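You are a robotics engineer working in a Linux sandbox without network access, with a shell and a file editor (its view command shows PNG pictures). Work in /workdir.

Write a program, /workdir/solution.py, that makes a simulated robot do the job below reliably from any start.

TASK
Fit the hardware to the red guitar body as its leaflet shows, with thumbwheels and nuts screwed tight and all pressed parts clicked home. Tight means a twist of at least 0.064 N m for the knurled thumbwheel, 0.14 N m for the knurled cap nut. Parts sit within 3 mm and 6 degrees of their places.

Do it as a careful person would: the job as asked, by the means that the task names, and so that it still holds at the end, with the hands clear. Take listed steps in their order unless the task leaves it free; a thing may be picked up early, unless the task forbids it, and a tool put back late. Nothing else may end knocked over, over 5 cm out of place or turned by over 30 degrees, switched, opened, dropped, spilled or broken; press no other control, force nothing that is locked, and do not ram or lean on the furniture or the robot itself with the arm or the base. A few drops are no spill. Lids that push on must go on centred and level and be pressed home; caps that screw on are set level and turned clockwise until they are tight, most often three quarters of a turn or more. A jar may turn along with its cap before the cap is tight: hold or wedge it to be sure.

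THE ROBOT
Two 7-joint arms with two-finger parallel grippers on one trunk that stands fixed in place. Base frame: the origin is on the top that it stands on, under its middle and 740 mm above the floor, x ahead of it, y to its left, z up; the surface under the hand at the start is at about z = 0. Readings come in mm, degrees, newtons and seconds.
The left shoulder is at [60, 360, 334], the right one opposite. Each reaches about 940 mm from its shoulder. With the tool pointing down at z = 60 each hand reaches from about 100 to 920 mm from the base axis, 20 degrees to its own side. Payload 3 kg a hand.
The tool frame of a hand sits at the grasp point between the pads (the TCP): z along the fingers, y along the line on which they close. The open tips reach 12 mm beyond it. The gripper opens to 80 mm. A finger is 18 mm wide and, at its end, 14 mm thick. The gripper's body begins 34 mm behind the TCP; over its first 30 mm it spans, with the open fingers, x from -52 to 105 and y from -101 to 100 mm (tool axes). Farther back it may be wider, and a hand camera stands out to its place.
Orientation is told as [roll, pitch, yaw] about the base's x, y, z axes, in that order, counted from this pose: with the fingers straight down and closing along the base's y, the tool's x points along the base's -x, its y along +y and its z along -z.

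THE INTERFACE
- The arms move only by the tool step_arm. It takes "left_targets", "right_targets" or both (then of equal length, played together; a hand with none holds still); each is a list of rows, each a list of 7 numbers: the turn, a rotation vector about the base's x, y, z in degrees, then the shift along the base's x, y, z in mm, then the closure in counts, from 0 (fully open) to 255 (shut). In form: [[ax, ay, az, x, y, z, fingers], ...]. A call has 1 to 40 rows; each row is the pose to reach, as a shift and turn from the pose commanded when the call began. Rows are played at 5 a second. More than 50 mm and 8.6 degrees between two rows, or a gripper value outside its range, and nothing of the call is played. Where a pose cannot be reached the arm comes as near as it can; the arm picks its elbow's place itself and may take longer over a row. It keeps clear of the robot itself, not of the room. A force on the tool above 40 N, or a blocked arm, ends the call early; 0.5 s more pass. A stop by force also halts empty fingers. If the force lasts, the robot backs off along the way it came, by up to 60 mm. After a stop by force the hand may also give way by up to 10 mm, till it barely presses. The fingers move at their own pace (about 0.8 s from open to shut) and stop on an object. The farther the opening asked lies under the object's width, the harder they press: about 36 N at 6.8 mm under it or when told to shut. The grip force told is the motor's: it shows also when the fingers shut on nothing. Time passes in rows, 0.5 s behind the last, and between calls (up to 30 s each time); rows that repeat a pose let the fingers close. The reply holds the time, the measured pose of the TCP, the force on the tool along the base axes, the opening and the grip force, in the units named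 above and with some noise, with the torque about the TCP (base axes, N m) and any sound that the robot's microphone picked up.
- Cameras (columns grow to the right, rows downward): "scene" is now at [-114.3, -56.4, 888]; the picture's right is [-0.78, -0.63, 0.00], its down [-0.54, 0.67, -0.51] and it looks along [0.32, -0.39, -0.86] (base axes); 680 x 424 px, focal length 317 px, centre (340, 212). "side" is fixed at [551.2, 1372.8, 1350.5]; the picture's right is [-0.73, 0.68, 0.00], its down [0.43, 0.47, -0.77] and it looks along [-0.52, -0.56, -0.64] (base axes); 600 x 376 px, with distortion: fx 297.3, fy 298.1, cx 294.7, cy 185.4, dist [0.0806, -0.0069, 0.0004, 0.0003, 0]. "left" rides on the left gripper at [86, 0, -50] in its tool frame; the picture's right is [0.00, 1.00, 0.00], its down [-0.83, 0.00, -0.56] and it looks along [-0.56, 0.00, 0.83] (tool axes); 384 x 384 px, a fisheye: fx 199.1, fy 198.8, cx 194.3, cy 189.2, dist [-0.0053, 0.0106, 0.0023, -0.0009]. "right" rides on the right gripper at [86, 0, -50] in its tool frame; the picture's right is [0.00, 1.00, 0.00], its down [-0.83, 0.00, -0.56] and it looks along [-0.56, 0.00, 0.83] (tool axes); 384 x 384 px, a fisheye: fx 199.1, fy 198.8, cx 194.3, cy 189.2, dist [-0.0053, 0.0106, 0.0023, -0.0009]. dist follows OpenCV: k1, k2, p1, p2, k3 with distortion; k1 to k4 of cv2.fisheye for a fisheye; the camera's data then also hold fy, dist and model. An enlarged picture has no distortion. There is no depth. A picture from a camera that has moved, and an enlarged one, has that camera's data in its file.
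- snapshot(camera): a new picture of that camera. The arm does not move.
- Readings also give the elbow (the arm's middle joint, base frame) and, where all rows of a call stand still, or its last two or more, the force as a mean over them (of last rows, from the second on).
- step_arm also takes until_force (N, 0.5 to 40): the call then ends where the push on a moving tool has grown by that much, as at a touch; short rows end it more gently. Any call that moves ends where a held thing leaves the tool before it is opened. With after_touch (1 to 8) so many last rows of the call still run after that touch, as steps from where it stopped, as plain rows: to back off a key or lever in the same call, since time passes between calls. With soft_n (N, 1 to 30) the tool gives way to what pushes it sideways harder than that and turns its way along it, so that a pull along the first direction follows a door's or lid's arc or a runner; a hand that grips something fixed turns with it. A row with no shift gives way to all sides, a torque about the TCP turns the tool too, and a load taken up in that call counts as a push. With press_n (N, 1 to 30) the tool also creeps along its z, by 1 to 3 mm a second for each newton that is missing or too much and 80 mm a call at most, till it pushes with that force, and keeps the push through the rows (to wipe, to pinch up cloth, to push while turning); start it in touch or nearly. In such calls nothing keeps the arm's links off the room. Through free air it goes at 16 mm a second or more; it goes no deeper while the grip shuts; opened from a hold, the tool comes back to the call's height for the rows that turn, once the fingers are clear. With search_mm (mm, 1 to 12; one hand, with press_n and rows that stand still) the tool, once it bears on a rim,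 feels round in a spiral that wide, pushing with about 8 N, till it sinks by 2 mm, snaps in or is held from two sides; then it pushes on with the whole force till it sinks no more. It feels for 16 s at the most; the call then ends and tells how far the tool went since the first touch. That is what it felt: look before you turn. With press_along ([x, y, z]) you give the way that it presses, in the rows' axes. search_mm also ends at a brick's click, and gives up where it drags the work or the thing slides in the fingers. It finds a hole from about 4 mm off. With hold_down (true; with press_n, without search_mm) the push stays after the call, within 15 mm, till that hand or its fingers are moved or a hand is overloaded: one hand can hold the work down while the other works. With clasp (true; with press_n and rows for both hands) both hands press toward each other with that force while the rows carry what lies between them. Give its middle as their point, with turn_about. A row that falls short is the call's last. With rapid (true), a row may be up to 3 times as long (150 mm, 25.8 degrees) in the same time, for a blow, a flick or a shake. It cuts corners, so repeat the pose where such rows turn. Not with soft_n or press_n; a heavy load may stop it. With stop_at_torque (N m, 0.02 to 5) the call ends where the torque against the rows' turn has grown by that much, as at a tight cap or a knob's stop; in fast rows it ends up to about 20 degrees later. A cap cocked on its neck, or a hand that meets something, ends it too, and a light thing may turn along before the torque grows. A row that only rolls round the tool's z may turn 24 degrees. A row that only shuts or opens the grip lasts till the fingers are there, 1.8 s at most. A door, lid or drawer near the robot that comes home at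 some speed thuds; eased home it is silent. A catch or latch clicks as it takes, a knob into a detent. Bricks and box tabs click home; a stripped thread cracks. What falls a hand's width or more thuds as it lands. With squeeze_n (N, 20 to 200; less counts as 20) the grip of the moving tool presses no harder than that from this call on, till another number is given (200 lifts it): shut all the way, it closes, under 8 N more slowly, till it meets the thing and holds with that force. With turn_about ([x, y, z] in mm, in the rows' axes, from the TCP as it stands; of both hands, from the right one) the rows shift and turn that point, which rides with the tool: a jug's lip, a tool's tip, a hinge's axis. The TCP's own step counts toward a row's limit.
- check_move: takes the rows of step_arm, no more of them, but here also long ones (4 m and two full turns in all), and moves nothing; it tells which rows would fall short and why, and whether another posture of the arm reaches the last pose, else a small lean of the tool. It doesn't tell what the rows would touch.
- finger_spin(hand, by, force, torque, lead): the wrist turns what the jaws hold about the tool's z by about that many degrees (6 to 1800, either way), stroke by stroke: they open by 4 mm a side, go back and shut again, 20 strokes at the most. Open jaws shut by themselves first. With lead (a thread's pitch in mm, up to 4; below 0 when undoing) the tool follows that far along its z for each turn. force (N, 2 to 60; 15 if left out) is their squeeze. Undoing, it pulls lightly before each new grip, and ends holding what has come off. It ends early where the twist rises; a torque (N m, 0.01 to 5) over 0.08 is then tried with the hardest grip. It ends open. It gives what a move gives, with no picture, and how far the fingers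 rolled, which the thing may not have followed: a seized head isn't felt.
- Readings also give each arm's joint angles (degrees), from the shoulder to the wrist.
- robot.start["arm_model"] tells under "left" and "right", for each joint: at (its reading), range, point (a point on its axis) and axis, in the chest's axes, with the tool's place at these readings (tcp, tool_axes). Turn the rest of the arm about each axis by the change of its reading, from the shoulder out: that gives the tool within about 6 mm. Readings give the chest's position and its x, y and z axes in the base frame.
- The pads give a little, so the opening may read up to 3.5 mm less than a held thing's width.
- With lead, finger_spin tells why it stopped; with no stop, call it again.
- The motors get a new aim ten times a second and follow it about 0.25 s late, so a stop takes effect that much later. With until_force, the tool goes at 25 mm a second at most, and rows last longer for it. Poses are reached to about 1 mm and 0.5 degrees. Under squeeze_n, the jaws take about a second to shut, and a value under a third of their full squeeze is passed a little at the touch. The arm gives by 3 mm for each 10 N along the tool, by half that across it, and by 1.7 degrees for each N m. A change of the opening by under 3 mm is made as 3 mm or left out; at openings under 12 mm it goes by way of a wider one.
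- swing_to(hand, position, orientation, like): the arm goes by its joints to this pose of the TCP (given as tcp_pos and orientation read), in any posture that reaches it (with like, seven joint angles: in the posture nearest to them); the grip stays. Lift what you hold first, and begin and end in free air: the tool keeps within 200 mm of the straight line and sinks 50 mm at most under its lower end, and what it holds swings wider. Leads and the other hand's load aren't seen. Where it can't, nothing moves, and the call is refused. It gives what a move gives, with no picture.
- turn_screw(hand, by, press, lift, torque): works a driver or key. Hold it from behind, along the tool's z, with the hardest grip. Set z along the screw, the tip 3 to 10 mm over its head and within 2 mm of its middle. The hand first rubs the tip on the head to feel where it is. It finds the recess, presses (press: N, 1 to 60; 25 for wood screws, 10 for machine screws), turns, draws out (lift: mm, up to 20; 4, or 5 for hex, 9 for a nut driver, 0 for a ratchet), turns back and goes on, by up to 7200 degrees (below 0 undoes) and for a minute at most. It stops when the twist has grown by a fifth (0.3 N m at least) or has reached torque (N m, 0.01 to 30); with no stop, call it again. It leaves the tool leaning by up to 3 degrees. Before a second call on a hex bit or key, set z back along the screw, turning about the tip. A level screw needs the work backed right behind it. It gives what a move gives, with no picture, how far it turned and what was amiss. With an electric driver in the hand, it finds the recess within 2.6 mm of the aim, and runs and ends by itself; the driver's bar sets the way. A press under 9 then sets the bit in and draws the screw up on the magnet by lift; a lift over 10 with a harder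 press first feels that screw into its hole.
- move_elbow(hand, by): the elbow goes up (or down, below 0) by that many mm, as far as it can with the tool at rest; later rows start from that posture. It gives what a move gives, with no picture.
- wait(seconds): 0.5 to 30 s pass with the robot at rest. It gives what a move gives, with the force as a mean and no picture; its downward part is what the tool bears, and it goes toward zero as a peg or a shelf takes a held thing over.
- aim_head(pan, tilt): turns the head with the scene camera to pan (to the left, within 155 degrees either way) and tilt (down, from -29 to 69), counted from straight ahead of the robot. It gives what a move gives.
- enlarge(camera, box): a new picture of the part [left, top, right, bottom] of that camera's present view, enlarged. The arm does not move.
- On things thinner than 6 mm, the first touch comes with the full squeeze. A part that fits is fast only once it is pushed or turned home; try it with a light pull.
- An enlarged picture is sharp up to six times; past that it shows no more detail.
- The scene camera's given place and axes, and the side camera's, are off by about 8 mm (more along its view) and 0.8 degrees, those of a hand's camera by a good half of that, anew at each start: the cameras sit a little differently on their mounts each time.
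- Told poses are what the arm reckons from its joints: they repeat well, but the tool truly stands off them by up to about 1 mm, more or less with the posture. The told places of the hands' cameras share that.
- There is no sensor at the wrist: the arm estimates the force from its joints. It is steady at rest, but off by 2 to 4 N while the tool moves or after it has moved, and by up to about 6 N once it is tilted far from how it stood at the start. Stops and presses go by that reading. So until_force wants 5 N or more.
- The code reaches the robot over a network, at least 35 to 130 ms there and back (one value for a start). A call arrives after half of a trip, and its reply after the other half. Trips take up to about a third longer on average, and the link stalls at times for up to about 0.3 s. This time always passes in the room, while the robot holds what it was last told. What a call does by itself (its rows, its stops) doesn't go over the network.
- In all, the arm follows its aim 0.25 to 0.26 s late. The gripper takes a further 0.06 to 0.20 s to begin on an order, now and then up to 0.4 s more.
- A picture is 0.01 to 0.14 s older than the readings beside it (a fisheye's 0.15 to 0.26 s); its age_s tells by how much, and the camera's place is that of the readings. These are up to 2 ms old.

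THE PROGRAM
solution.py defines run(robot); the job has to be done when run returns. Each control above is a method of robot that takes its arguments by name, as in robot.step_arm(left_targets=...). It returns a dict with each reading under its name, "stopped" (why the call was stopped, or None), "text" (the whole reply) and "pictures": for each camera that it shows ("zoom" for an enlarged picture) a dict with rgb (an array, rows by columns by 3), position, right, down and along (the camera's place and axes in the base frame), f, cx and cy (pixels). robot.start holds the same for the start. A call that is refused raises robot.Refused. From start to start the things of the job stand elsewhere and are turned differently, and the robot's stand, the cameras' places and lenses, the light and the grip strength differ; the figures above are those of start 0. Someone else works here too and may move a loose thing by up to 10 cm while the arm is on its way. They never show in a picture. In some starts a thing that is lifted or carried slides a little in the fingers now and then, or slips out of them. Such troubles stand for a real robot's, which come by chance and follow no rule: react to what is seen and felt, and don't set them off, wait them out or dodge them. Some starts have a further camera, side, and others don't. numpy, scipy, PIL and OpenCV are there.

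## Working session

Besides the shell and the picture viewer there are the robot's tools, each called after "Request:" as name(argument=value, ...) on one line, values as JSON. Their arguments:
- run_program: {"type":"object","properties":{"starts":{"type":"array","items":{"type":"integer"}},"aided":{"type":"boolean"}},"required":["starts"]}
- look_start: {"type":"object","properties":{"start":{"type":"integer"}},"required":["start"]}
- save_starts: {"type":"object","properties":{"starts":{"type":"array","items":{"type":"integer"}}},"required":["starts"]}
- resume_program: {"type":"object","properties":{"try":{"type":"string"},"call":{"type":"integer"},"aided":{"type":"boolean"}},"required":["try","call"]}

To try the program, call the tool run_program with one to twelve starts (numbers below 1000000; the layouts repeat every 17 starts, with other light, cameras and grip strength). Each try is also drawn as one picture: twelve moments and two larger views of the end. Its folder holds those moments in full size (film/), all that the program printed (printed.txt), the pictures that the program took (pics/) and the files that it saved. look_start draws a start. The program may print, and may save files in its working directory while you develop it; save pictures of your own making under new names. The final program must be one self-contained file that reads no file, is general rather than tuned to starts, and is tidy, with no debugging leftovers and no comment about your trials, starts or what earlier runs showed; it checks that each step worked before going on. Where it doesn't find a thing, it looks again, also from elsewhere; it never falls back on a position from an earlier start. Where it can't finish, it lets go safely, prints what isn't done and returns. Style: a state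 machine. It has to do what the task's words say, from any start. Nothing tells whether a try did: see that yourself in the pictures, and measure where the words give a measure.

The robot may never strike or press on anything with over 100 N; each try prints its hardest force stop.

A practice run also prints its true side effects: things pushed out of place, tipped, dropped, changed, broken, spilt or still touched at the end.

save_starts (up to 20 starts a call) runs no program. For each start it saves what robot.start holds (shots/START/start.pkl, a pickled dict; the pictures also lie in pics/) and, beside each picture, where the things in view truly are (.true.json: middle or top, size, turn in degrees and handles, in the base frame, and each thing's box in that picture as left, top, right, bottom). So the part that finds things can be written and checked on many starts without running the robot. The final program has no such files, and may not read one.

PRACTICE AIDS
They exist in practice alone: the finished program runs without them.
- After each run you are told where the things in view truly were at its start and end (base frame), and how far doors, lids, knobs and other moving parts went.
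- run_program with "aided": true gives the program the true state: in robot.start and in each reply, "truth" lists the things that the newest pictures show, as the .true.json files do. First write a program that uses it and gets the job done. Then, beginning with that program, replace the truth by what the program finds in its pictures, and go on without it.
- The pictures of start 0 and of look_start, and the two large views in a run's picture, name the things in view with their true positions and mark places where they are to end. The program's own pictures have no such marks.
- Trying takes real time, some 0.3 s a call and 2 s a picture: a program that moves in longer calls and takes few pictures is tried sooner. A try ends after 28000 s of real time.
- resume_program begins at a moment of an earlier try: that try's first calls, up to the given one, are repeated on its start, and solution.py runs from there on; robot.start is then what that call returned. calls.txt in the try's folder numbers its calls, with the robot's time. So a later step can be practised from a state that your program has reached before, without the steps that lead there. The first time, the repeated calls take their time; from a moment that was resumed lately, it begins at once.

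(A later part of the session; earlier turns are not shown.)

```bash
cd /workdir; cat src/60_grasp.py
```

```text
# ---------------------------------------------------------------------------------- choosing grasps

@dataclass
class Grasp:
    """A way to take a part, or with `push` a way to nudge it: the tool's pose in the part's frame, and its opening.

    A nudge meets the part's side or, as a `drag`, its crown. The arm and its posture are filled in once it is chosen.
    """
    grip: Grip
    tool: np.ndarray
    gap: float
    cost: float
    push: np.ndarray = None
    drag: bool = False
    arm: Arm = None
    posture: np.ndarray = None


def way_out(room, tools):
    """The tool's shift for each mm that it rises: straight up, but near an arm's foot also outward, along the pads."""
    offsets = tools[..., None, :2, 3] - room.arm_feet
    distances = np.linalg.norm(offsets, axis=-1, keepdims=True)
    outward = (offsets / distances * (distances < 270)).sum(-2)
    along = unit(tools[..., :2, 0])
    slope = np.maximum(0.35, dot(outward, tools[..., :2, 2]) / tools[..., 2, 2])
    sideways = (slope * dot(outward, along))[..., None] * along
    return np.concatenate([sideways, np.ones_like(sideways[..., :1])], -1)


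def backed(room, tools, height):
    """Tool poses, drawn back on their way out by a height."""
    tools = tools.copy()
    tools[..., :3, 3] += np.asarray(height)[..., None] * way_out(room, tools)
    return tools


def way_in(arm, tools):
    """The poses from the end of a journey down to the tool's pose."""
    return [backed(arm.room, tools, np.maximum(arm.hover(tools) - tools[..., 2, 3], 42)), backed(arm.room, tools, 35), tools]


def crowding(clearance):
    return np.where(clearance > 0.5, 8, 60) * np.maximum(0, 6 - clearance) ** 2


def bite(grip, tool):
    """How far into the pads a grip's faces reach, for a tool pose in the grip's frame."""
    x, _, z = ((grip.face - tool[:3, 3]) @ tool[:3, :3]).T
    return np.minimum(9 - np.abs(x), 12 - z).max()


def make_grasp(grip, turn, x, tips, skew=0.0, pitch=0.0, aside=0.0):
    """The grasp at a grip with the hand turned, shifted along the faces, skewed and pitched.

    A hand that stands `aside` opens wider, and draws the part to its middle as it shuts.
    """
    height = tips + 4 * np.cos(np.radians(pitch)) + 9 * abs(np.sin(np.radians(pitch)))
    tool = pose(yaw=turn) @ pose(x, 0, height, yaw=skew, pitch=pitch) @ pose(z=8) @ FINGERS_DOWN
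    gap = np.clip((grip.width + 18 * abs(np.sin(np.radians(skew)))) / np.cos(np.radians(skew)) + 7, 14, 80)
    aside = np.clip(aside, gap / 2 - 40, 40 - gap / 2)
    shallow = max(0, (4 if grip.pivot or grip.width < 3 else 5.5) - bite(grip, tool))
    cost = 2 * abs(x) + 0.08 * pitch ** 2 + 0.25 * skew ** 2 + 3 * abs(aside) + 25 * shallow ** 2.5
    return Grasp(grip, grip.frame @ tool @ pose(y=aside), gap + 2 * abs(aside), cost)


def fouling(shape, grasp):
    """How deep the fingers would cut into the parts of a shape that are wider than the grip."""
    x, y, z = np.abs(carry(inverse(grasp.tool), shape.corners) + 50 * UP).T
    return max(0, np.min([10 - x, y - grasp.grip.width / 2 - 2, grasp.gap / 2 + 15 - y, 63 - z], 0).max())


def end_grasps(kind):
    """The grasps at one end of a long part that let the other end stick out beyond the fingers."""
    grip = kind.grips[0]
    return [replace(make_grasp(grip, turn, grip.length / 2 - 5, 1, pitch=pitch), cost=5 * (52 - pitch))
            for pitch in (52, 48, 44, 38) for turn in (0, 180)]


RAKES = (TAILPIECE, BRIDGE)
LONG_PARTS = (*RAKES, PANEL, RING)
FINGERTIP = box_skin(np.array((-9, 0, 12)), np.array((9, 14.5, 12)), 1.5)


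def fingertips(opening):
    """Points on the fingertip that the opening's sign tells, or on both if the opening is small, and the fingers' gap."""
    if abs(opening) < 45:
        return FINGERTIP * (1, 2, 1) - (0, 14.5, 0), 0
    gap = min(abs(opening), 80)
    return (FINGERTIP + (0, gap / 2, 0)) * (1, np.sign(opening), 1), gap


def make_nudge(kind, tips, gap, drag, bearing, length, yaw, pitch, roll, x, y):
    """A stroke that moves a part with the points `tips` of the hand.

    A drag meets the part's crown at x, y; a push comes x across the part's middle, at the height y.
    """
    tool, stroke = pose(yaw=yaw, pitch=pitch, roll=roll) @ FINGERS_DOWN, pose(yaw=bearing)
    tips = carry(tool, tips)
    shift = -np.r_[tips[tips[:, 2] < tips[:, 2].min() + 8, :2].mean(0), tips[:, 2].min()]
    if drag:
        shift += (kind.crown.x + x * (kind.crown.length / 2 + 8), kind.crown.y + y * (kind.crown.width / 2 + 8), 0)
        outside = np.maximum(kind.crown.distance(tips + shift) + 2, 0)
        nearest = np.argmin(100 * outside + tips[:, 2] + 0.01 * tips @ stroke[:3, 0])
        contact = tips[nearest] + shift
        shift[2] += kind.crown.top - contact[2]
        tipping = kind.body.distance(contact + 0.5 * kind.crown.top * stroke[:3, 0])
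        cost = 60 + 150 * (not kind.symmetry) + 150 * outside[nearest] + 40 * max(0, tipping + 1) + 10 * contact[2]
    else:
        rim, normals = (points @ stroke[:2, :2] for points in kind.rim)
        back = np.flatnonzero(normals[:, 0] < -0.05)
        back = back[np.argsort(rim[back, 1])]
        shift += 12 * x * stroke[:3, 1] + (1.2 + abs(y) * (kind.body.top - 3.7)) * UP
        along, across, height = ((tips + shift) @ stroke[:3, :3]).T
        across = across + np.array([[-2.5], [0], [2.5]])
        ahead = (along - np.interp(across, rim[back, 1], rim[back, 0]) - 100 * np.maximum(height - kind.body.top + 2.2, 0)
                 - 10 * np.maximum(np.abs(across) - 0.95 * rim[back[-1], 1], 0))
        met = across[range(3), ahead.argmax(1)]
        glance = np.maximum(np.abs(np.interp(met, rim[back, 1], normals[back, 1])), np.abs(met) / kind.radius).mean()
        length = min(length, 6 + 7 / (glance + 0.02)) + 3
        shift -= (max(ahead[1].max(), along.min()) + 3) * stroke[:3, 0]
        cost = 400 * glance ** 2 + 4 * height[ahead[1].argmax()] + 150 * max(0, height.min() - kind.body.top + 3)
    tool[:3, 3] = shift
    return Grasp(None, tool, gap, cost + 0.06 * (pitch ** 2 + roll ** 2), push=length * stroke[:3, 0], drag=drag)


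def make_topple(form, side, turn):
    """The drag at the leading edge of a long part's top that rolls it over, from its side or back toward its foot."""
    _, ahead, height = carry(form.lie, form.shape.shape.corners).T * np.array([[1], [side], [1]])
    top = form.body.top
    contact, pivot = ahead[height > top - 0.7].max() - 4, ahead[height < 0.7].max()
    tool = pose(0, side * (contact + 9), top + 12, yaw=90 + turn) @ FINGERS_DOWN
    return Grasp(None, tool, 24, 0, push=np.array([0, side * (pivot - contact + 0.7 * top + 2), 0]), drag=True)


PITCHES = np.arange(-70, 71, 2)
DOWNWARD = np.array([-(pose(pitch=pitch) @ FINGERS_DOWN)[2, :3] for pitch in PITCHES])   # in the tool frame


@cache
def hand_depths():
    """How far the hand reaches below the TCP at each of those pitches."""
    return (np.vstack(hand_skin()) @ DOWNWARD.T).max(0)


def righting(form, grip, held):
    """The least lean with which a held, tipped part can be set down, and the hand's pitch for that; None if it is no gain."""
    part = held @ form.lie
    leans = np.degrees(np.arccos(np.clip(-DOWNWARD @ part[:3, 2], -1, 1)))
    depths = (carry(part, form.shape.shape.corners) @ DOWNWARD.T).max(0)
    leans[(depths < hand_depths() + 1.5) | (leans > 45) & (not grip.pivot)] = np.inf
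    best = np.argmin(leans + 0.4 * np.maximum(np.abs(PITCHES) - 52, 0))
    return (leans[best], PITCHES[best]) if leans[best] < lean(form.lie) else (lean(form.lie), None)


def cheapest(arm, options, rolling=False, onward=lambda item: []):
    """Of (cost, tool pose, item) options, the one that the arm does best: its whole cost, posture and item."""
    best, tried = (np.inf, None, None), []
    for cost, tool, item in sorted(options, key=lambda option: option[0]):
        if cost + 40 > best[0] or len(tried) > 60:
            break
        if any(np.abs(tool - other)[:3, :3].max() < 0.06 and apart(tool, other) < 5 for other in tried):
            continue
        posture, effort = arm.plan(*way_in(arm, tool), *onward(item), rolling=rolling)
        tried.append(tool)
        if cost + effort < best[0]:
            best = cost + effort, posture, item
    return best


class Approach:
    """Finds the best way to get at a part among its surroundings."""

    def __init__(self, arms, room, part, random):
        self.arms, self.room, self.part, self.random = arms, room, part, random
        self.relief = Relief(room, part.pose[:3, 3], part)

    def best_of(self, arm, grasps, surcharge=0):
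        def onward(grasp):
            return [] if grasp.push is None else way_in(arm, self.part.pose @ pose(*grasp.push) @ grasp.tool)[::-1]

        options = [(grasp.cost, self.part.pose @ grasp.tool, grasp) for grasp in grasps if grasp.cost < 1200]
        cost, posture, grasp = cheapest(arm, options, onward=onward)
        return replace(grasp or Grasp(None, None, 0, 0), cost=cost + surcharge, arm=arm, posture=posture)

    def to_fit(self):
        """The best grasp for fitting the part; its cost is infinite if there is none."""
        return self.best_of(self.arms[0], self.square(self.arms[0]))

    def to_move(self):
        """The best grasp for getting the part to a better place."""
        best = self.to_fit()
        for surcharge, arm in zip((0, 100), self.arms):
            if best.cost > surcharge + 150:
                best = min(best, self.best_of(arm, self.slanted(arm), surcharge), key=lambda grasp: grasp.cost)
        return best

    def to_topple(self):
        """The best stroke for rolling a long part toward its foot."""
        form, best = self.part.kind, Grasp(None, None, 0, np.inf)
        if form.upright in LONG_PARTS and lean(form.lie) > 45 and abs(form.lie[2, 0]) < 0.2:
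            strokes = [make_topple(form, side, turn) for side in (1, -1) for turn in (0, 180) if side * form.lie[2, 1] > -0.1]
            tools, gaps = self.part.pose @ np.array([stroke.tool for stroke in strokes]), np.full(len(strokes), strokes[0].gap)
            for surcharge, arm in zip((0, 100), self.arms):
                for stroke, cost in zip(strokes, self.hardship(arm, tools, gaps, None)):
                    landing = carry(self.part.pose @ pose(*1.2 * stroke.push), at_height(form.rim[0], 2))
                    stroke.cost = cost + crowding(self.relief.distance(landing).min()) + 300 * (self.part.pose[2, 3] > 3)
                best = min(best, self.best_of(arm, strokes, surcharge), key=lambda grasp: grasp.cost)
        return best

    def to_nudge(self, best):
        """The best stroke of the fingertips, unless the grasp `best` is better."""
        for surcharge, arm in zip((300, 400), self.arms):
            if best.cost > surcharge + 150:
                nudges = [nudge for drag in {False, bool(self.part.kind.crown)} for nudge in self.nudges(arm, fingertips, drag)]
                best = min(best, self.best_of(arm, nudges, surcharge), key=lambda grasp: grasp.cost)
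        return best

    def to_wield(self):
        """The best grasp for using the part as a rake."""
        return self.best_of(self.arms[0], self.weigh(self.arms[0], end_grasps(self.part.kind), self.part))

    def to_rake(self, rake, held):
        """The best stroke with the far end of a held part. Each try that has left the part where it is makes it dearer."""
        skin = carry(held, rake.skin(1.5, 7))
        end, arm = skin[skin[:, 2] > skin[:, 2].max() - 22], self.arms[0].carrying(carry(held, rake.skin(8)))
        in_vain = sum(apart(place, self.part.pose) < 4 for place, _ in self.room.tried)
        return self.best_of(arm, self.nudges(arm, lambda _: (end, rake.body.width), False), 70 * in_vain)

    def is_within_grasp(self):
        """Whether the right hand, once it is empty, will get round the part with ease."""
        arm = self.arms[0].carrying()
        return self.best_of(arm, self.slanted(arm)).cost < 280

    def elbow_room(self, tool, gap):
        """The shortest shift that frees the held part and the fingers from what they touch, or lie under."""
        rim = carry(self.part.pose, at_height(self.part.kind.body.outline()[0], self.part.kind.body.top))
        shifts = ground_grid((0, 0), 8, 2, 0).reshape(-1, 3)
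        free = np.minimum(self.relief.distance(rim + shifts[:, None]).min(1),
                          self.relief.clearance(np.array([pose(*shift) for shift in shifts]) @ tool, gap))
        return shifts[np.argmax(np.minimum(free, 2) - 0.2 * np.linalg.norm(shifts, axis=1))]

    def hardship(self, arm, tools, gaps, part):
        """What tool poses cost for passing things narrowly, for being out of reach and for having been tried in vain."""
        hover, near, _ = way_in(arm, tools)
        clearance = self.relief.clearance(tools, gaps, part, arm.load)
        slanted = (np.linalg.norm(near[:, :2, 3] - tools[:, :2, 3], axis=1) > 1) & (clearance > 0)
        if slanted.any():
            passing = self.relief.clearance((tools + 0.7 * (near - tools))[slanted], gaps[slanted], load=arm.load)
            clearance[slanted] = np.minimum(clearance[slanted], passing)
        cost = crowding(clearance) + crowding(np.minimum(arm.kinematics.reach(tools), arm.kinematics.reach(hover)) + 3)
        for place, tried in self.room.tried:
            if apart(place, self.part.pose) < 4:
                cost += 200 * np.exp(-np.square(tools - tried)[:, :3, :3].sum((1, 2)) / 0.1)
        return cost

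    def weigh(self, arm, grasps, part):
        """Adds to each grasp's cost what its surroundings make it cost, also by hiding the part from the camera."""
        if not grasps:
            return []
        tools = part.pose @ np.array([grasp.tool for grasp in grasps])
        gaps, widths = np.array([(grasp.gap, grasp.grip.width) for grasp in grasps]).T
        top = carry(part.pose, part.kind.body.top * UP)
        eyes = (backed(self.room, tools, 40) @ arm.mount)[:, None, :3, 3]
        blind = self.relief.distance(top + np.arange(10, 90, 8)[:, None] * unit(eyes - top)).min(1) < 0
        shutting = np.minimum(self.relief.finger_clearance(tools, widths), self.relief.finger_clearance(tools, 0 * widths))
        costs = self.hardship(arm, tools, gaps, part) + crowding(shutting + 4)
        for grasp, cost in zip(grasps, costs + 70 * blind):
            grasp.cost += cost
        return grasps

    def square(self, arm):
        """The grasps that serve to fit the part."""
        kind, lowest = self.part.kind, 0.9 - self.part.pose[2, 3]
        grasps = [replace(make_grasp(grip, turn, x, max(grip.tips, lowest)), cost=2 * abs(x))
                  for grip in kind.grips if grip.tips is not None
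                  for turn in range(0, 360, 180 if kind.symmetry else 10) for x in {0, grip.near, -grip.near}]
        return self.weigh(arm, grasps, self.part)

    def breed(self, first, spread, make, brood=250):
        """Draws values about the first ones, then again and again about the best; keeps one for each way of the hand."""
        means, best = first, {}
        for narrowing in (1, *np.geomspace(0.5, 0.02, 11)):
            values = means + narrowing * spread * self.random.normal(size=means.shape)
            for row, grasp in zip(values, make(values)):
                way = tuple(np.round(grasp.tool[:2, :3] * (0, 3, 6)).ravel())
                if way not in best or grasp.cost < best[way][0].cost:
                    best[way] = grasp, row
            ranked = sorted(best.values(), key=lambda entry: entry[0].cost)
            means = np.resize([row for _, row in ranked[:int(8 + 60 * narrowing)]], (brood, len(spread)))
        return [grasp for grasp, _ in ranked]

    def slanted(self, arm):
        """Grasps for a tight place, or for a part that has to be turned back up."""
        kind = self.part.kind
        grips = [grip for grip in kind.grips if abs(grip.frame[2, 1]) < 0.45]
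        if not grips:
            return []

        def make(index, turn, x, rise, skew, pitch, aside):
            grip = grips[int(index)]
            tips = grip.foot + 1 + np.clip(rise, 0, 1) * (grip.top - grip.foot - 3)
            swivels = (grip.length > (0 if kind.upright.dome else grip.width)
                       and (kind is kind.upright or not kind.upright.symmetry))
            grasp = make_grasp(grip, turn, x * (grip.length + 14), tips, swivels * np.clip(skew, -40, 40),
                               np.clip(pitch, -56, 56), aside - np.clip(aside, -10, 10))
            if kind.upright in (SWITCH, JACK, PANEL):
                grasp.cost += 60 * fouling(kind.upright.shape, replace(grasp, tool=inverse(kind.lie) @ grasp.tool)) ** 2
            if kind is not kind.upright and any(other.pivot for other in grips):
                left = righting(kind, grip, inverse(grasp.tool))[0]
                falls_back = 0.6 * kind.upright.tipping_angle < left and lean(kind.lie) < 110
                grasp.cost += min(0, 6 * (max(left, 8) - max(lean(kind.lie) - 75, 8)) + 120 * falls_back - 300)
            return grasp

        first = np.array([(k % len(grips), 180 * self.random.integers(2), 0, 0.3, 0, 0, 0) for k in range(1000)])
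        spread = np.array([0, 120 * (not kind.symmetry), 0.3, 0.4, 18, 25, 20])
        return self.breed(first, spread, lambda values: self.weigh(arm, [make(*row) for row in values], self.part))

    @cached_property
    def way_to_go(self):
        """A plan that tells how far the part has to slide from each cell till it lies in the open."""
        centre, room = self.part.pose[:3, 3], self.room
        grid = ground_grid(centre, 300, 3, centre[2] + 1)
        free = Relief(room, centre, self.part, cell=1).distance(grid, floor=False) - self.part.kind.body.width / 2
        in_the_open = (free > 35) & (room.distance(grid + 60 * UP) > 90) & (room.from_feet(grid) > 130)
        step = np.float32(np.where(free > -3, 3 + np.clip(6 - free, 0, 6), 300))
        far = np.float32(~in_the_open) * 1e4
        for _ in range(140):
            straight, diagonal = (cv2.erode(far, cv2.getStructuringElement(shape, (3, 3)))
                                  for shape in (cv2.MORPH_CROSS, cv2.MORPH_RECT))
            far = np.minimum(far, np.minimum(straight + step, diagonal + 1.41 * step))
        return far

    def nudges(self, arm, tips, drag):
        """Strokes along a free way that bring the part nearer to the open. `tips` gives what makes them, for an opening."""
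        part, kind = self.part, self.part.kind
        rim = carry(part.pose, at_height(kind.body.outline(4)[0], 2))
        touching = min(self.relief.distance(rim).min(), 2)

        def make(values):
            values = np.clip(values, (-90, -np.inf, 6, -np.inf, -45, -30, -1.2, -1), (90, np.inf, 90, np.inf, 45, 30, 1.2, 1))
            nudges = [make_nudge(kind, *tips(row[0]), drag, *row[1:]) for row in values]
            tools, gaps = part.pose @ np.array([nudge.tool for nudge in nudges]), np.array([nudge.gap for nudge in nudges])
            strokes = np.array([nudge.push for nudge in nudges]) @ part.pose[:3, :3].T
            slides = strokes - 3 * unit(strokes) * (not drag)
            gains = self.way_to_go[100, 100] - pick(self.way_to_go, 100 + slides[:, 1::-1] / 3)[:, 0]
            free = self.relief.distance(rim + slides[:, None] * np.linspace(0.1, 1, 7)[:, None, None, None]).min((0, 2))
            costs = (np.array([nudge.cost for nudge in nudges]) + 3000 / np.maximum(gains, 2) + 10 * np.maximum(0, 2 - gains)
                     + 100 * np.maximum(0, touching - 0.7 - free))
            worst = self.hardship(arm, tools, gaps, part)
            for share in (1, 0.5, 0.25, 0.75):
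                hopeful = costs + worst < 2500
                if hopeful.any():
                    moved = tools[hopeful]
                    moved[:, :3, 3] += share * strokes[hopeful]
                    worst[hopeful] = np.maximum(worst[hopeful], self.hardship(arm, moved, gaps[hopeful], None))
            for nudge, cost in zip(nudges, costs + worst):
                nudge.cost = cost
            return nudges

        return self.breed(np.tile((0, 0, 25, 0, 0, 0, 0, 0), (3000, 1)), np.array([60, 120, 25, 120, 18, 9, 0.5, 0.5]), make, 500)


def choose_spot(arm, taker, room, part, held, gap, uses, random):
    """A roomy place on the mat for a held part: the arm's posture above it and the part's pose there, or None for both.

    Each of the `uses` is a choice of grasps; the arm `taker` will be able to make one of each there.
    """
    centre = carry(room.guitar, np.array([0.0, 60, -GUITAR_TOP]))
    relief, body = Relief(room, centre, part, cell=2), part.kind.body

    def room_around(points):
        return np.minimum(relief.distance(points, floor=False), room.distance(points + 150 * UP) - 40)

    def ease_of(spots, grasp):
        tools = spots @ grasp.tool
        return np.minimum(relief.clearance(tools, gap), taker.kinematics.reach(tools))

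    def serves(spot):
        return all(any(ease_of(spot[None], grasp) > 2 and taker.plan(*way_in(taker, spot @ grasp.tool))[1] < 250
                       for grasp in use) for use in uses)

    middles = ground_grid(centre, (330, 420), 20, 1).reshape(-1, 3)
    middles = middles[room_around(middles) > body.width / 2 + 12]
    spots = np.array([pose(x, y, yaw=yaw) for x, y, _ in middles for yaw in range(0, 360, 30)])
    middles, around = spots[:, :3, 3], room_around(carry(spots, at_height(body.outline(15)[0], 1))).min(1)
    costs = 3 * np.maximum(0, [75 - around, np.abs(np.linalg.norm(middles[:, :2] - taker.foot, axis=1) - 520) - 190,
                               110 - middles[:, 0], 200 - room.from_feet(middles)]).sum(0)
    way = np.linspace(middles, part.pose[:3, 3], 8)[:-1] * (1, 1, 0) + (GUITAR_TOP - 2) * UP
    costs += 0.08 * np.linalg.norm(middles - part.pose[:3, 3], axis=1) + 70 * (relief.distance(way) < 0).any(0)
    costs += 30 * random.random(len(costs))
    order = np.argsort(costs)
    order = order[(around[order] > 12) & (arm.kinematics.reach(spots[order] @ inverse(held)) > 5)][:1500]
    for batch in np.array_split(order, 15) if len(order) > 15 else ():
        free = np.min([relief.clearance(spots[batch] @ inverse(held), gap)]
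                      + [np.max([ease_of(spots[batch], grasp) for grasp in use], 0) for use in uses], 0)
        ranked = sorted(zip((costs[batch] + crowding(free - 4))[free > 2], batch[free > 2]))[:25]
        options = ((cost, spots[k] @ inverse(held), spots[k]) for cost, k in ranked if serves(spots[k]))
        _, posture, spot = cheapest(arm, list(itertools.islice(options, 8)))
        if spot is not None:
            return posture, spot
    return None, None
```

```bash
cd /workdir; cat dev/harness.py; cat dev/tp.sh dev/sl.sh; grep MEM runs/043_start7*/log.txt | cut -c1-200 | head -60
```

```text
# runs the job with logging
import sys,traceback,time,os,re,pickle,resource
peak=[0]
sys.path.insert(0,'/workdir/dev')
os.environ.setdefault('OMP_NUM_THREADS','1')
import sol
from sol import *
from tap import Tap
from pfit import draw
cv2.setNumThreads(1)
np.set_printoptions(suppress=True,linewidth=200,precision=2)
N=int(re.search(r'start(\d+)',os.getcwd()).group(1)) if 'start' in os.getcwd() else -1
def vec(T): return np.r_[T[:3,3],Rotation.from_matrix(T[:3,:3]).as_rotvec(degrees=True)]
class Stop(BaseException): pass
def main(robot,stop_at=None,keep=False,prepare=None,seats=99,limit=9000,skips=0,drops=None,only=None,then=False,roll=False,misplace=None,zone=((-230,120),(-330,330))):
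    so=sys.stdout; sys.stdout=open('log.txt','w',buffering=1); t0=time.time(); tap=Tap(robot,keep); job=Job(tap); cur=['']; skipped=[]
    fit0=sol.fit_shape
    def fit(views,shape,start,frame,spread,*a):
        T=fit0(views,shape,start,frame,spread,*a)
        if cur[0] not in('SURVEY','SEEK','SIGHT','INSPECT'):
            who=sys._getframe(1).f_code.co_name; v=views[-1]
            print('      #%d %s d'%(tap.n,who),vec(inverse(frame)@T@inverse(start)@frame),'%.2f'%agreement(v,shape,T))
            cv2.imwrite('o%04d_%s.jpg'%(tap.n,who),draw(v,shape,T))
        return T
    sol.fit_shape=fit
    look0=sol.Arm.look
    def look(self,*a):
        v=look0(self,*a); v.n=tap.n; return v
    sol.Arm.look=look
    leads0=sol.Overview.leads
    def leads(self,view,lost):
        out=list(leads0(self,view,lost)); print('     leads #%d/%d'%(self.view.n,view.n),' '.join('%s%.2f'%(l.pose[:3,3].round(),l.score) for l in out))
        pickle.dump(dict(a=self.view.n,b=view.n,point=self.point,half=self.half,parts=self.parts),open('l%04d.pkl'%view.n,'wb'))
        return out
    sol.Overview.leads=leads
    stroke0=job.stroke
    def stroke(part,g,above):
        if job.stuck: print('  [%d %.0fs cpu%.0f] STROKE %s%s c%d tilt%d'%(tap.n,tap.last['clock'],time.process_time(),part.pose[:2,3].round(),(part.pose[:3,:3]@g.push)[:2].round(),g.cost,180-lean(g.tool)))
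        stroke0(part,g,above)
    job.stroke=stroke
    test=dict(part=None,due=False); rng=np.random.default_rng(N)
    def truth(kind):
        key=kind.name.split()[-1] if 'pickup' not in kind.name.split()[-1] else kind.name
        t=tap.truth or []; t=t['things'] if isinstance(t,dict) else t
        return ' '.join('%s y%s t%s'%([round(v) for v in x['centre']],x['yaw'],x['tilt']) for x in t if key in x['name'] and (key!='switch' or 'cap' not in x['name']) and (kind.name!='switch cap' or 'nut' not in x['name']))
    def drop():
        arm=job.arm; test['due']=False
        for _ in range(200):
            p=carry(job.room.guitar,np.array([rng.uniform(*zone[0]),rng.uniform(*zone[1]),0]))
            on=job.room.is_free(ground_grid(p[:2],2,2,0),50).all()
            if job.room.from_feet(p)<60 or job.room.distance(p+60*UP)<40: continue
            T=pose(p[0],p[1],0,yaw=rng.uniform(0,360),pitch=rng.choice([-1,1])*rng.uniform(10,55))@FINGERS_DOWN
            if roll:
                if Relief(job.room,p,job.part).distance(p*(1,1,0)+UP,floor=False)<75: continue
                T=pose(p[0],p[1],0,yaw=rng.uniform(0,360),roll=rng.choice([-1,1])*rng.uniform(65,85))@FINGERS_DOWN
            T[2,3]=arm.hover(T)+2
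            q,c=arm.plan(T)
            if c<150 and arm.journey(q): break
        if roll: arm.move(raised(arm.tool,-45),pace=15,until_force=10)
        print('DROP %s at %s guitar=%s tilt%d'%(job.part.kind.name,arm.tool[:3,3].round(),on,180-lean(arm.tool)))
        job.chores=[]; arm.set_gap(80); arm.call('wait',seconds=1.0); tap.f.write('   text: %s\n'%arm.reply['text'][-100:].replace('\n',' / '))
        raise Setback('it has slipped out of the fingers')
    if misplace:
        insert0=job.insert
        def insert():
            off=misplace.pop(job.seat.kind,None)
            if off is None: return insert0()
            arm,seat=job.arm,job.seat; print('MISPLACE',vec(off))
            arm.ease(raised(job.seated_tool(),seat.entry+12),within=0.6); job.follow_slide(); job.see_guitar()
            true=job.place; job.place=true@off; T=job.seated_tool(); job.place=true
            arm.ease(raised(T,seat.entry+3),pace=10); arm.snapped=False; arm.move(raised(T,seat.entry-1),pace=1.5,until_force=9)
            return State.RELEASE
        job.insert=insert
    def next_test():
        while drops:
            kind=drops.pop(0)
            opts=[(Approach(job.arms,job.room,p,job.random).to_fit().cost,k,p) for k,p in enumerate(job.room.loose) if p.kind is kind]
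            if opts and min(opts)[0]<350:
                p=min(opts)[2]; p.tries=0; job.chores=[p]; job.strikes=0; test.update(part=p,due=True); print('TEST',kind.name); return
            print('TEST skipped',kind.name)
        if not then: raise Stop
        test['over']=True; print('TEST over')
    for st in State:
        if st.name=='DONE': continue
        def wrap(st=st,f=getattr(job,st.name.lower())):
            cur[0]=tap.tag=st.name
            if drops is not None and not test.get('over') and st.name=='FINISH': print('GIVEN UP'); job.chores=[]; job.strikes=0; job.arm.rise(); return State.CHOOSE
            if drops is not None and not test.get('over') and st.name=='CHOOSE' and not [c for c in job.chores if c.tries<=10] and sum(s.done for s in job.seats)>=(0 if then else seats):
                if tap.last['clock']>limit-120: raise Stop
                next_test()
            if st.name=='SET_DOWN' and test['due'] and job.part is test['part']: drop()
            if st.name==stop_at or st.name=='CHOOSE' and (drops is None and sum(s.done for s in job.seats)>=seats or tap.last['clock']>limit): raise Stop
            if st.name=='FINISH' and job.seat and len(skipped)<skips:
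                print('SKIPPING',job.seat.kind.name,[c.kind.name for c in job.chores]); skipped.append(job.seat.kind.name)
                job.strikes=0; job.inserted=False
                if job.held is not None: job.chores=[job.part]; job.stuck=None; job.seat.done=True; return State.SET_DOWN
                job.seat.done=True; job.chores=[]; job.arm.rise(); return State.CHOOSE
            tap.f.write('== %s\n'%st.name); x=''
            if st.name=='LOCATE': g=job.grasp; x='%s at %s %s c%d %s tilt%d q%s'%(job.part.kind.name,job.part.pose[:3,3].round(),g.arm.side,g.cost,'wield' if job.stuck else 'square' if not job.chores else 'relay' if g.push is None else '%s%s'%('drag' if g.drag else 'push',(job.part.pose[:3,:3]@g.push).round()),180-lean(g.tool),g.posture.round())
            if st.name in('SIGHT','SEEK','PLAN','INSPECT'): x='%s %s lie%.0f'%(job.part.kind.name,job.part.pose[:3,3].round(1),lean(job.part.kind.lie))
            if st.name in('SNAP','SCREW','RELEASE') and job.held is not None: x='h%.1f snapped=%s'%(job.height(),job.arm.snapped)
            print('  [%d %.0fs cpu%.0f] %s %s'%(tap.n,tap.last['clock'],time.process_time(),st.name,x))
            m=resource.getrusage(resource.RUSAGE_SELF).ru_maxrss//1024
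            if m>peak[0]+10: peak[0]=m; print('      MEM',m)
            if st.name in('CHOOSE','SURVEY','SEEK','SIGHT','INSPECT'):
                try: pickle.dump(dict(room=job.room,seats=job.seats,errors=[a.error for a in job.arms],cal=[a.calibrated for a in job.arms],side=job.arm.side,surveys=job.surveys,chores=job.chores,part=job.part,strikes=job.strikes,state=st.name),open('s%04d.pkl'%tap.n,'wb'))
                except Exception as e: print('no pickle',e)
            try: r=f()
            except Setback: raise
            except Exception: print('  OOPS',traceback.format_exc()[-600:].replace('\n',' / ')); raise
            if st.name=='SURVEY': print('   stock:',' '.join('%s(%d,%d,%d)%.2f%s'%(p.kind.name.split()[-1][:5],*p.pose[:3,3].round(),p.score,'*'*(p in job.chores)) for p in job.room.loose))
            if st.name in('SEEK','SIGHT') and r.name=='CHOOSE': print('   stock: found',job.part.pose[:3,3].round(1),'%.0f'%heading(job.part.pose))
            if st.name=='SURVEY' and only and job.surveys==1: job.chores=[c for c in job.chores if only(c)]
            if st.name=='INSPECT': p=job.part; print('INSPECTED %s %s yaw%.0f lie%.0f -> %s | %s'%(p.kind.name,carry(p.pose,p.kind.height/2*UP).round(),heading(p.pose),lean(p.kind.lie),r.name,truth(p.kind)))
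            return r
        setattr(job,st.name.lower(),wrap)
    try:
        if prepare: prepare(job)
        job.run()
    except Stop: pass
    except Exception: traceback.print_exc(file=sys.stdout)
    if keep: tap.save(G=job.room.guitar,error=job.arms[0].error)
    sys.stdout=so
    if skipped: print('skipped',skipped)
    print('done %d/20, setbacks %d, %.0f s, real %.0f, cpu %.0f'%(sum(s.done for s in job.seats),open('log.txt').read().count('] RECOVER'),tap.last['clock'],time.time()-t0,time.process_time()))
#!/bin/bash
# tap lines of a run between two calls
awk -v a=$2 -v b=$3 '($1+0>=a && $1+0<=b) || ((/REFUSED/||/^==/) && last>=a && last<b) {print} /^[0-9]/{last=$1}' /workdir/runs/$1/tap.txt | grep -v " wait \| enlarge " | sed 's/like=\[[^]]*\]//; s/step_arm //' | cut -c1-${4:-200}
#!/bin/bash
# short log: one line per seat; smooth seats are squeezed
python3 - "$@" <<'P'
import sys,re
def out(line):
    if '<<' in line or 'SEEK' in line or 'NUDGE' in line or '@' in re.sub(r'(SIGHT|SET_DOWN|PRESS)@\d+','',line): print(line[:900])
    elif ' OK' in line: print('  ok',line.split()[0],re.sub(r' \[.*','',line.split(' ',1)[1])[-14:],line[line.index(' OK')+3:],end=';')
    else: print('  rel',re.sub(r'(SIGHT|SET_DOWN)@\d+ ?','',line),end=';')
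for d in sys.argv[1:]:
    print('\n=====',d); line=''
    for l in open('/workdir/runs/%s/log.txt'%d):
        l=l.rstrip()
        m=re.match(r'  \[(\d+) (\d+)s cpu\d+\] (\w+) ?(.*)',l)
        if m:
            n,t,s,x=m.groups()
            if s=='CHOOSE': 
                if ' ' in line and not re.search(r'SIGHT@\d+$',line): out(line); line=''
                line=line or '%s/%ss'%(n,t)
            elif s=='LOCATE': line+=' '+re.sub(r' +',' ',re.sub(r' q\[.*','',x).replace(' at ',' ').replace('. ',' ').replace('.]',']')).replace('[ ','[')
            elif s=='STROKE': line+=' @%s'%n+re.sub(r' +',' ',x.replace('. ',' ').replace('.]',']')).replace('[ ','[')
            elif s in('SNAP','SCREW','RELEASE'): line+=' %s:%s'%(s[:3],x.replace(' snapped=False','').replace(' snapped=True','!'))
            elif s in('SIGHT','SEEK','INSPECT','SURVEY','RECOVER','SET_DOWN','NUDGE','PRESS','FINISH'): line+=' %s@%s'%(s,n)
        elif l.startswith('      #') or l.startswith('   stock'): pass
        elif l.startswith('Step'): line+=' OK'+l[l.index('fitted')+6:] if 'fitted' in l else l
        else: line+=' <<%s>>'%re.sub(r'; the commanded.*|stopped (in row \d+ )?\(\w+ hand\): ','',l)[:160]
    print(line)
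P
runs/043_start714/log.txt:      MEM 100
runs/043_start714/log.txt:      MEM 130
runs/043_start714/log.txt:      MEM 384
runs/043_start715/log.txt:      MEM 100
runs/043_start715/log.txt:      MEM 131
runs/043_start715/log.txt:      MEM 386
runs/043_start716/log.txt:      MEM 100
runs/043_start716/log.txt:      MEM 130
runs/043_start716/log.txt:      MEM 251
runs/043_start716/log.txt:      MEM 272
runs/043_start718/log.txt:      MEM 100
runs/043_start718/log.txt:      MEM 111
runs/043_start718/log.txt:      MEM 131
runs/043_start718/log.txt:      MEM 251
runs/043_start718/log.txt:      MEM 278
runs/043_start721/log.txt:      MEM 99
runs/043_start721/log.txt:      MEM 110
runs/043_start721/log.txt:      MEM 130
runs/043_start721/log.txt:      MEM 378
runs/043_start722/log.txt:      MEM 99
runs/043_start722/log.txt:      MEM 110
runs/043_start722/log.txt:      MEM 130
runs/043_start722/log.txt:      MEM 384
runs/043_start722/log.txt:      MEM 506
runs/043_start723/log.txt:      MEM 100
runs/043_start723/log.txt:      MEM 111
runs/043_start723/log.txt:      MEM 131
runs/043_start723/log.txt:      MEM 252
runs/043_start723/log.txt:      MEM 267
runs/043_start724/log.txt:      MEM 99
runs/043_start724/log.txt:      MEM 110
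runs/043_start724/log.txt:      MEM 130
runs/043_start724/log.txt:      MEM 385
runs/043_start726/log.txt:      MEM 100
runs/043_start726/log.txt:      MEM 111
runs/043_start726/log.txt:      MEM 131
runs/043_start726/log.txt:      MEM 382
runs/043_start735/log.txt:      MEM 100
runs/043_start735/log.txt:      MEM 131
runs/043_start735/log.txt:      MEM 248
runs/043_start735/log.txt:      MEM 260
```

```bash
cd /workdir; grep -v "^      #" runs/043_start721/log.txt | cut -c1-220 | sed -n '/TEST tailpiece/,$p' | head -70; bash dev/tp.sh 043_start721 415 575 230 | grep -A8 "== NUDGE"
```

```text
TEST tailpiece
  [173 246s cpu40] CHOOSE 
  [173 246s cpu40] SIGHT tailpiece [ 126.  -619.7    0. ] lie0
   stock: found [ 125.7 -619.8    0. ] 107
  [179 267s cpu41] CHOOSE 
  [179 267s cpu41] PLAN tailpiece [ 125.7 -619.8    0. ] lie0
  [179 267s cpu41] LOCATE tailpiece at [ 126. -620.    0.] right c145 relay tilt0 q[ 41.  39. -98. 168.  68.  42. -47.]
  [190 281s cpu42] PICK 
DROP tailpiece at [ 262. -704.  148.] guitar=False tilt74
SET_DOWN (tailpiece): it has slipped out of the fingers
  [210 309s cpu44] RECOVER 
  [212 311s cpu44] SEEK tailpiece [ 262.2 -704.3    0. ] lie0
     leads #39/220 [ 206. -686.    0.]0.81
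  [220 320s cpu45] INSPECT tailpiece [ 205.6 -686.3    0. ] lie0
INSPECTED tailpiece [ 206. -686.    6.] yaw98 lie0 -> CHOOSE | [206, -686, 7] y8.0 t180
TEST skipped bridge
TEST control panel
  [235 338s cpu49] CHOOSE 
  [235 338s cpu49] PLAN control panel [295.1 -20.5   0. ] lie0
  [235 338s cpu49] LOCATE control panel at [295. -21.   0.] right c51 relay tilt0 q[  17.    4.   37.  154.   -6.   23. -111.]
  [245 354s cpu50] PICK 
DROP control panel at [213. -59. 151.] guitar=False tilt69
SET_DOWN (control panel): it has slipped out of the fingers
  [264 383s cpu51] RECOVER 
  [266 385s cpu51] SEEK control panel [295.6 -20.3   0. ] lie0
     leads #108/271 
     leads #112/275 [177. -68.   0.]0.98
  [275 402s cpu51] INSPECT control panel [177.4 -68.    0. ] lie0
INSPECTED control panel [171. -67.  15.] yaw171 lie0 -> CHOOSE | [171, -67, 15] y171.0 t0
TEST tailpiece
  [290 424s cpu64] CHOOSE 
  [290 424s cpu64] PLAN tailpiece [ 205.8 -686.3    0. ] lie0
  [290 424s cpu64] LOCATE tailpiece at [ 206. -686.    0.] right c59 relay tilt0 q[-36.  -5. -32. 164.  -7.  20.  21.]
  [299 447s cpu64] PICK 
DROP tailpiece at [ 260. -677.  159.] guitar=False tilt84
SET_DOWN (tailpiece): it has slipped out of the fingers
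  [318 471s cpu65] RECOVER 
  [320 473s cpu65] SEEK tailpiece [ 205.9 -686.     0. ] lie0
     leads #65/327 
     leads #39/330 
  [330 484s cpu65] INSPECT tailpiece [ 205.9 -686.     0. ] lie0
INSPECTED tailpiece [ 206. -686.    6.] yaw98 lie0 -> SEEK | [307, -520, 60] y115.0 t90
  [345 501s cpu69] SEEK tailpiece [ 205.9 -686.     0. ] lie0
     leads #68/350 
     leads #36/353 
     leads #62/357 
     leads #42/360 
     leads #122/363 [ 305. -522.   50.]0.80
  [363 527s cpu69] INSPECT tailpiece [ 304.7 -521.8   50. ] lie0
The tailpiece lies tipped by 90 degrees.
INSPECTED tailpiece [ 307. -519.   60.] yaw21 lie90 -> CHOOSE | [307, -520, 60] y115.0 t90
  [377 545s cpu73] CHOOSE 
  [377 545s cpu73] PLAN tailpiece [ 306.6 -519.5   50. ] lie90
  [377 545s cpu75] LOCATE tailpiece at [ 307. -519.   50.] right c86 relay tilt14 q[-25. -11.  -5. 168. -22.  34. -31.]
  [385 558s cpu75] PICK 
  [398 570s cpu75] SET_DOWN 
  [407 584s cpu76] INSPECT tailpiece [ 249.7 -696.9    0. ] lie90
The tailpiece lies tipped by 90 degrees.
INSPECTED tailpiece [ 250. -697.   10.] yaw-30 lie90 -> CHOOSE | [250, -697, 10] y60.0 t90
  [422 605s cpu78] CHOOSE 
  [422 605s cpu78] PLAN tailpiece [ 249.6 -697.3    0. ] lie90
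  [422 605s cpu78] LOCATE tailpiece at [ 250. -697.    0.] right c33 drag[10. 17.  0.] tilt0 q[ -56.   -1.   -3.  160.   -0.   21. -119.]
  [431 616s cpu78] NUDGE 
  [443 632s cpu78] INSPECT tailpiece [ 259.4 -681.     0. ] lie90
The tailpiece lies tipped by 90 degrees.
INSPECTED tailpiece [ 248. -700.   10.] yaw150 lie90 -> CHOOSE | [248, -700, 10] y60.0 t90
  [459 654s cpu81] CHOOSE 
  [459 654s cpu81] PLAN tailpiece [ 247.8 -700.1    0. ] lie90
  [459 654s cpu81] LOCATE tailpiece at [ 248. -700.    0.] right c62 drag[-10. -17.   0.] tilt0 q[-48.   1. -14. 157.   1.  22.  57.]
  [470 672s cpu82] NUDGE 
== NUDGE
432 617s right=1x[0.0, -0.0, -0.2, 0.1, -0.3, -2.3, 178.0] -> [255.6, -686.9, 63.9] F[0.4, 1.0, 2.1] gap24.1 q[-62, 10, 2, 159, -2, 11, -117] 
434 619s right=1x[0.0, -0.0, 0.3, -0.1, -0.4, 0.2, 178.0] -> [254.8, -688.0, 63.9] F[0.4, 1.2, 1.9] gap24.1 q[-62, 10, 2, 158, -2, 12, -118] 
436 621s right=1x[0.0, -0.0, -0.2, 0.5, 0.6, 0.2, 178.0] -> [255.5, -686.7, 63.9] F[0.1, 0.7, 1.7] gap24.1 q[-62, 10, 2, 159, -2, 11, -117] 
438 623s right=1x[0.0, -0.0, 0.3, 0.0, -0.5, 0.3, 178.0] -> [256.5, -687.5, 64.9] F[-0.1, 0.9, 0.7] gap24.1 q[-62, 10, 2, 158, -2, 12, -118] 
439 625s right=4x[0.0, -0.0, -0.2, -1.1, 0.2, -30.7, 178.0] until_force=10 -> [254.4, -687.0, 33.7] F[0.2, 0.1, 1.6] gap24.1 q[-61, 16, 1, 157, -3, 6, -117] 
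441 627s right=4x[0.0, 0.0, 0.0, 0.0, 0.0, -5.0, 178.0] until_force=7 -> [255.2, -687.8, 31.3] F[0.0, -0.2, 1.3] gap24.1 q[-61, 17, 1, 157, -3, 6, -117] stopped in row 4: the force on the tool changed by as much as was asked
442 630s right=9x[0.0, 0.0, 0.0, 9.7, 16.8, 0.0, 178.0] press_n=5 press_along=[0, 0, -1] -> [264.1, -670.8, 26.8] F[-0.5, -0.4, 0.5] gap24.1 q[-58, 17, 1, 158, -3, 4, -114] 
443 632s right=6x[0.0, 0.0, 0.0, 0.0, 0.0, 89.2, 178.0] -> [264.7, -670.6, 116.5] F[0.9, 0.4, -2.2] gap24.1 q[-60, -2, 3, 161, 0, 21, -117] 
--
== NUDGE
471 672s right=1x[0.5, 0.2, -0.1, 0.2, -0.2, -2.5, 178.0] -> [242.5, -709.5, 63.8] F[0.3, 1.0, 1.3] gap24.1 q[-39, 12, -20, 156, 18, 14, 44] 
473 675s right=3x[-0.2, 0.0, -0.1, -0.2, 0.0, -29.8, 178.0] until_force=10 -> [241.9, -709.3, 33.6] F[1.3, 0.9, 0.8] gap24.1 q[-44, 18, -13, 154, 25, 9, 39] 
475 678s right=4x[0.0, 0.0, 0.0, 0.0, 0.0, -5.0, 178.0] until_force=7 -> [241.8, -709.3, 31.3] F[0.5, 2.6, 6.7] gap24.1 q[-44, 19, -12, 154, 26, 8, 39] 
476 680s right=9x[0.0, 0.0, 0.0, -9.7, -16.8, 0.0, 178.0] press_n=5 press_along=[0, 0, -1] -> [232.4, -726.9, 26.7] F[1.8, 2.0, -0.2] gap24.1 q[-47, 21, -12, 152, 26, 9, 36] 
477 682s right=6x[0.0, 0.0, 0.0, 0.0, 0.0, 89.5, 178.0] -> [231.7, -725.9, 116.3] F[0.5, 1.3, 1.1] gap24.1 q[-34, 2, -30, 156, 2, 22, 54] 
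== INSPECT
478 683s right=1x[0, 0, 0, 0, 0, 0, 0] -> [231.6, -726.2, 115.9] F[0.9, 1.1, 0.9] gap79.9 q[-34, 2, -30, 156, 2, 22, 54] 
479 685s swing_to  -> [272.4, -717.2, 131.1] F[-0.8, 1.8, -1.4] gap79.9 q[-32, 4, -25, 148, -10, 38, 10] 
--
== NUDGE
504 715s right=1x[0.1, 0.1, 0.1, 0.3, -1.3, -2.5, 178.0] -> [254.6, -688.8, 64.1] F[0.5, 2.1, 1.1] gap24.4 q[-59, 10, 0, 158, 0, 12, 61] 
506 717s right=1x[-0.2, -0.2, 0.0, 0.1, 0.5, -0.0, 178.0] -> [254.8, -688.0, 64.4] F[0.0, 1.1, 0.9] gap24.4 q[-60, 10, 0, 159, 0, 11, 60] 
508 719s right=1x[0.1, 0.2, 0.0, -0.4, -0.4, -0.2, 178.0] -> [254.3, -688.8, 63.9] F[0.2, 1.6, 1.0] gap24.4 q[-60, 10, 0, 158, 0, 11, 60] 
510 720s right=1x[0.1, 0.2, 0.0, 0.2, 0.4, 0.2, 178.0] -> [254.6, -688.8, 63.9] F[-0.6, 1.5, 1.0] gap24.4 q[-59, 10, 0, 158, 0, 12, 60] 
511 722s right=3x[-0.2, -0.3, -0.5, 0.0, 0.4, -29.7, 178.0] until_force=10 -> [254.7, -687.8, 34.5] F[-0.2, 1.5, 1.4] gap24.4 q[-59, 16, 0, 157, 1, 6, 60] 
513 725s right=4x[0.0, 0.0, 0.0, 0.0, 0.0, -5.0, 178.0] until_force=7 -> [255.0, -688.2, 31.5] F[-1.0, 3.1, 5.8] gap24.4 q[-59, 17, 0, 157, 1, 6, 60] 
514 727s right=9x[0.0, 0.0, 0.0, 9.7, 16.8, -0.0, 178.0] press_n=5 press_along=[0, 0, -1] -> [264.3, -671.1, 24.5] F[0.1, 0.7, 0.2] gap24.4 q[-56, 18, 0, 158, 1, 4, 62] 
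515 729s right=7x[0.0, 0.0, 0.0, 0.0, 0.0, 91.6, 178.0] -> [264.5, -670.9, 115.7] F[0.9, 2.5, -0.5] gap24.4 q[-55, -2, -2, 161, 0, 21, 63] 
--
== NUDGE
541 764s right=1x[-0.0, -0.1, -0.2, 0.2, 0.7, -1.9, 178.0] -> [241.7, -708.8, 64.0] F[0.4, 0.2, 1.0] gap24.1 q[-39, 12, -19, 156, 18, 13, -136] 
543 766s right=1x[0.2, 0.3, 0.1, 0.6, -0.9, -0.0, 178.0] -> [242.8, -710.5, 64.2] F[0.9, 1.5, 0.7] gap24.1 q[-38, 12, -20, 155, 17, 14, -135] 
545 768s right=1x[-0.1, -0.2, 0.1, -0.3, 0.4, -0.0, 178.0] -> [242.6, -710.1, 64.2] F[1.3, 1.2, 0.6] gap24.1 q[-39, 12, -20, 156, 18, 13, -136] 
547 771s right=3x[0.1, 0.1, 0.1, -0.2, 0.3, -29.9, 178.0] until_force=10 -> [242.2, -709.1, 33.9] F[-0.5, 1.0, 1.6] gap24.1 q[-45, 18, -12, 154, 25, 9, -141] 
549 773s right=4x[0.0, 0.0, 0.0, 0.0, 0.0, -5.0, 178.0] until_force=7 -> [242.9, -709.5, 31.4] F[-0.7, 1.3, 1.6] gap24.1 q[-45, 19, -11, 154, 26, 9, -141] stopped in row 4: the force on the tool changed by as much as was asked
550 776s right=9x[0.0, 0.0, 0.0, -9.7, -16.8, -0.0, 178.0] press_n=5 press_along=[0, 0, -1] -> [232.3, -726.4, 28.8] F[1.0, 2.2, 0.6] gap24.1 q[-48, 20, -11, 152, 25, 9, -143] 
551 778s right=6x[0.0, 0.0, 0.0, 0.0, 0.0, 87.3, 178.0] -> [232.8, -725.9, 115.6] F[1.1, 1.1, -0.9] gap24.1 q[-38, 2, -27, 156, 3, 22, -127] 
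== INSPECT
```

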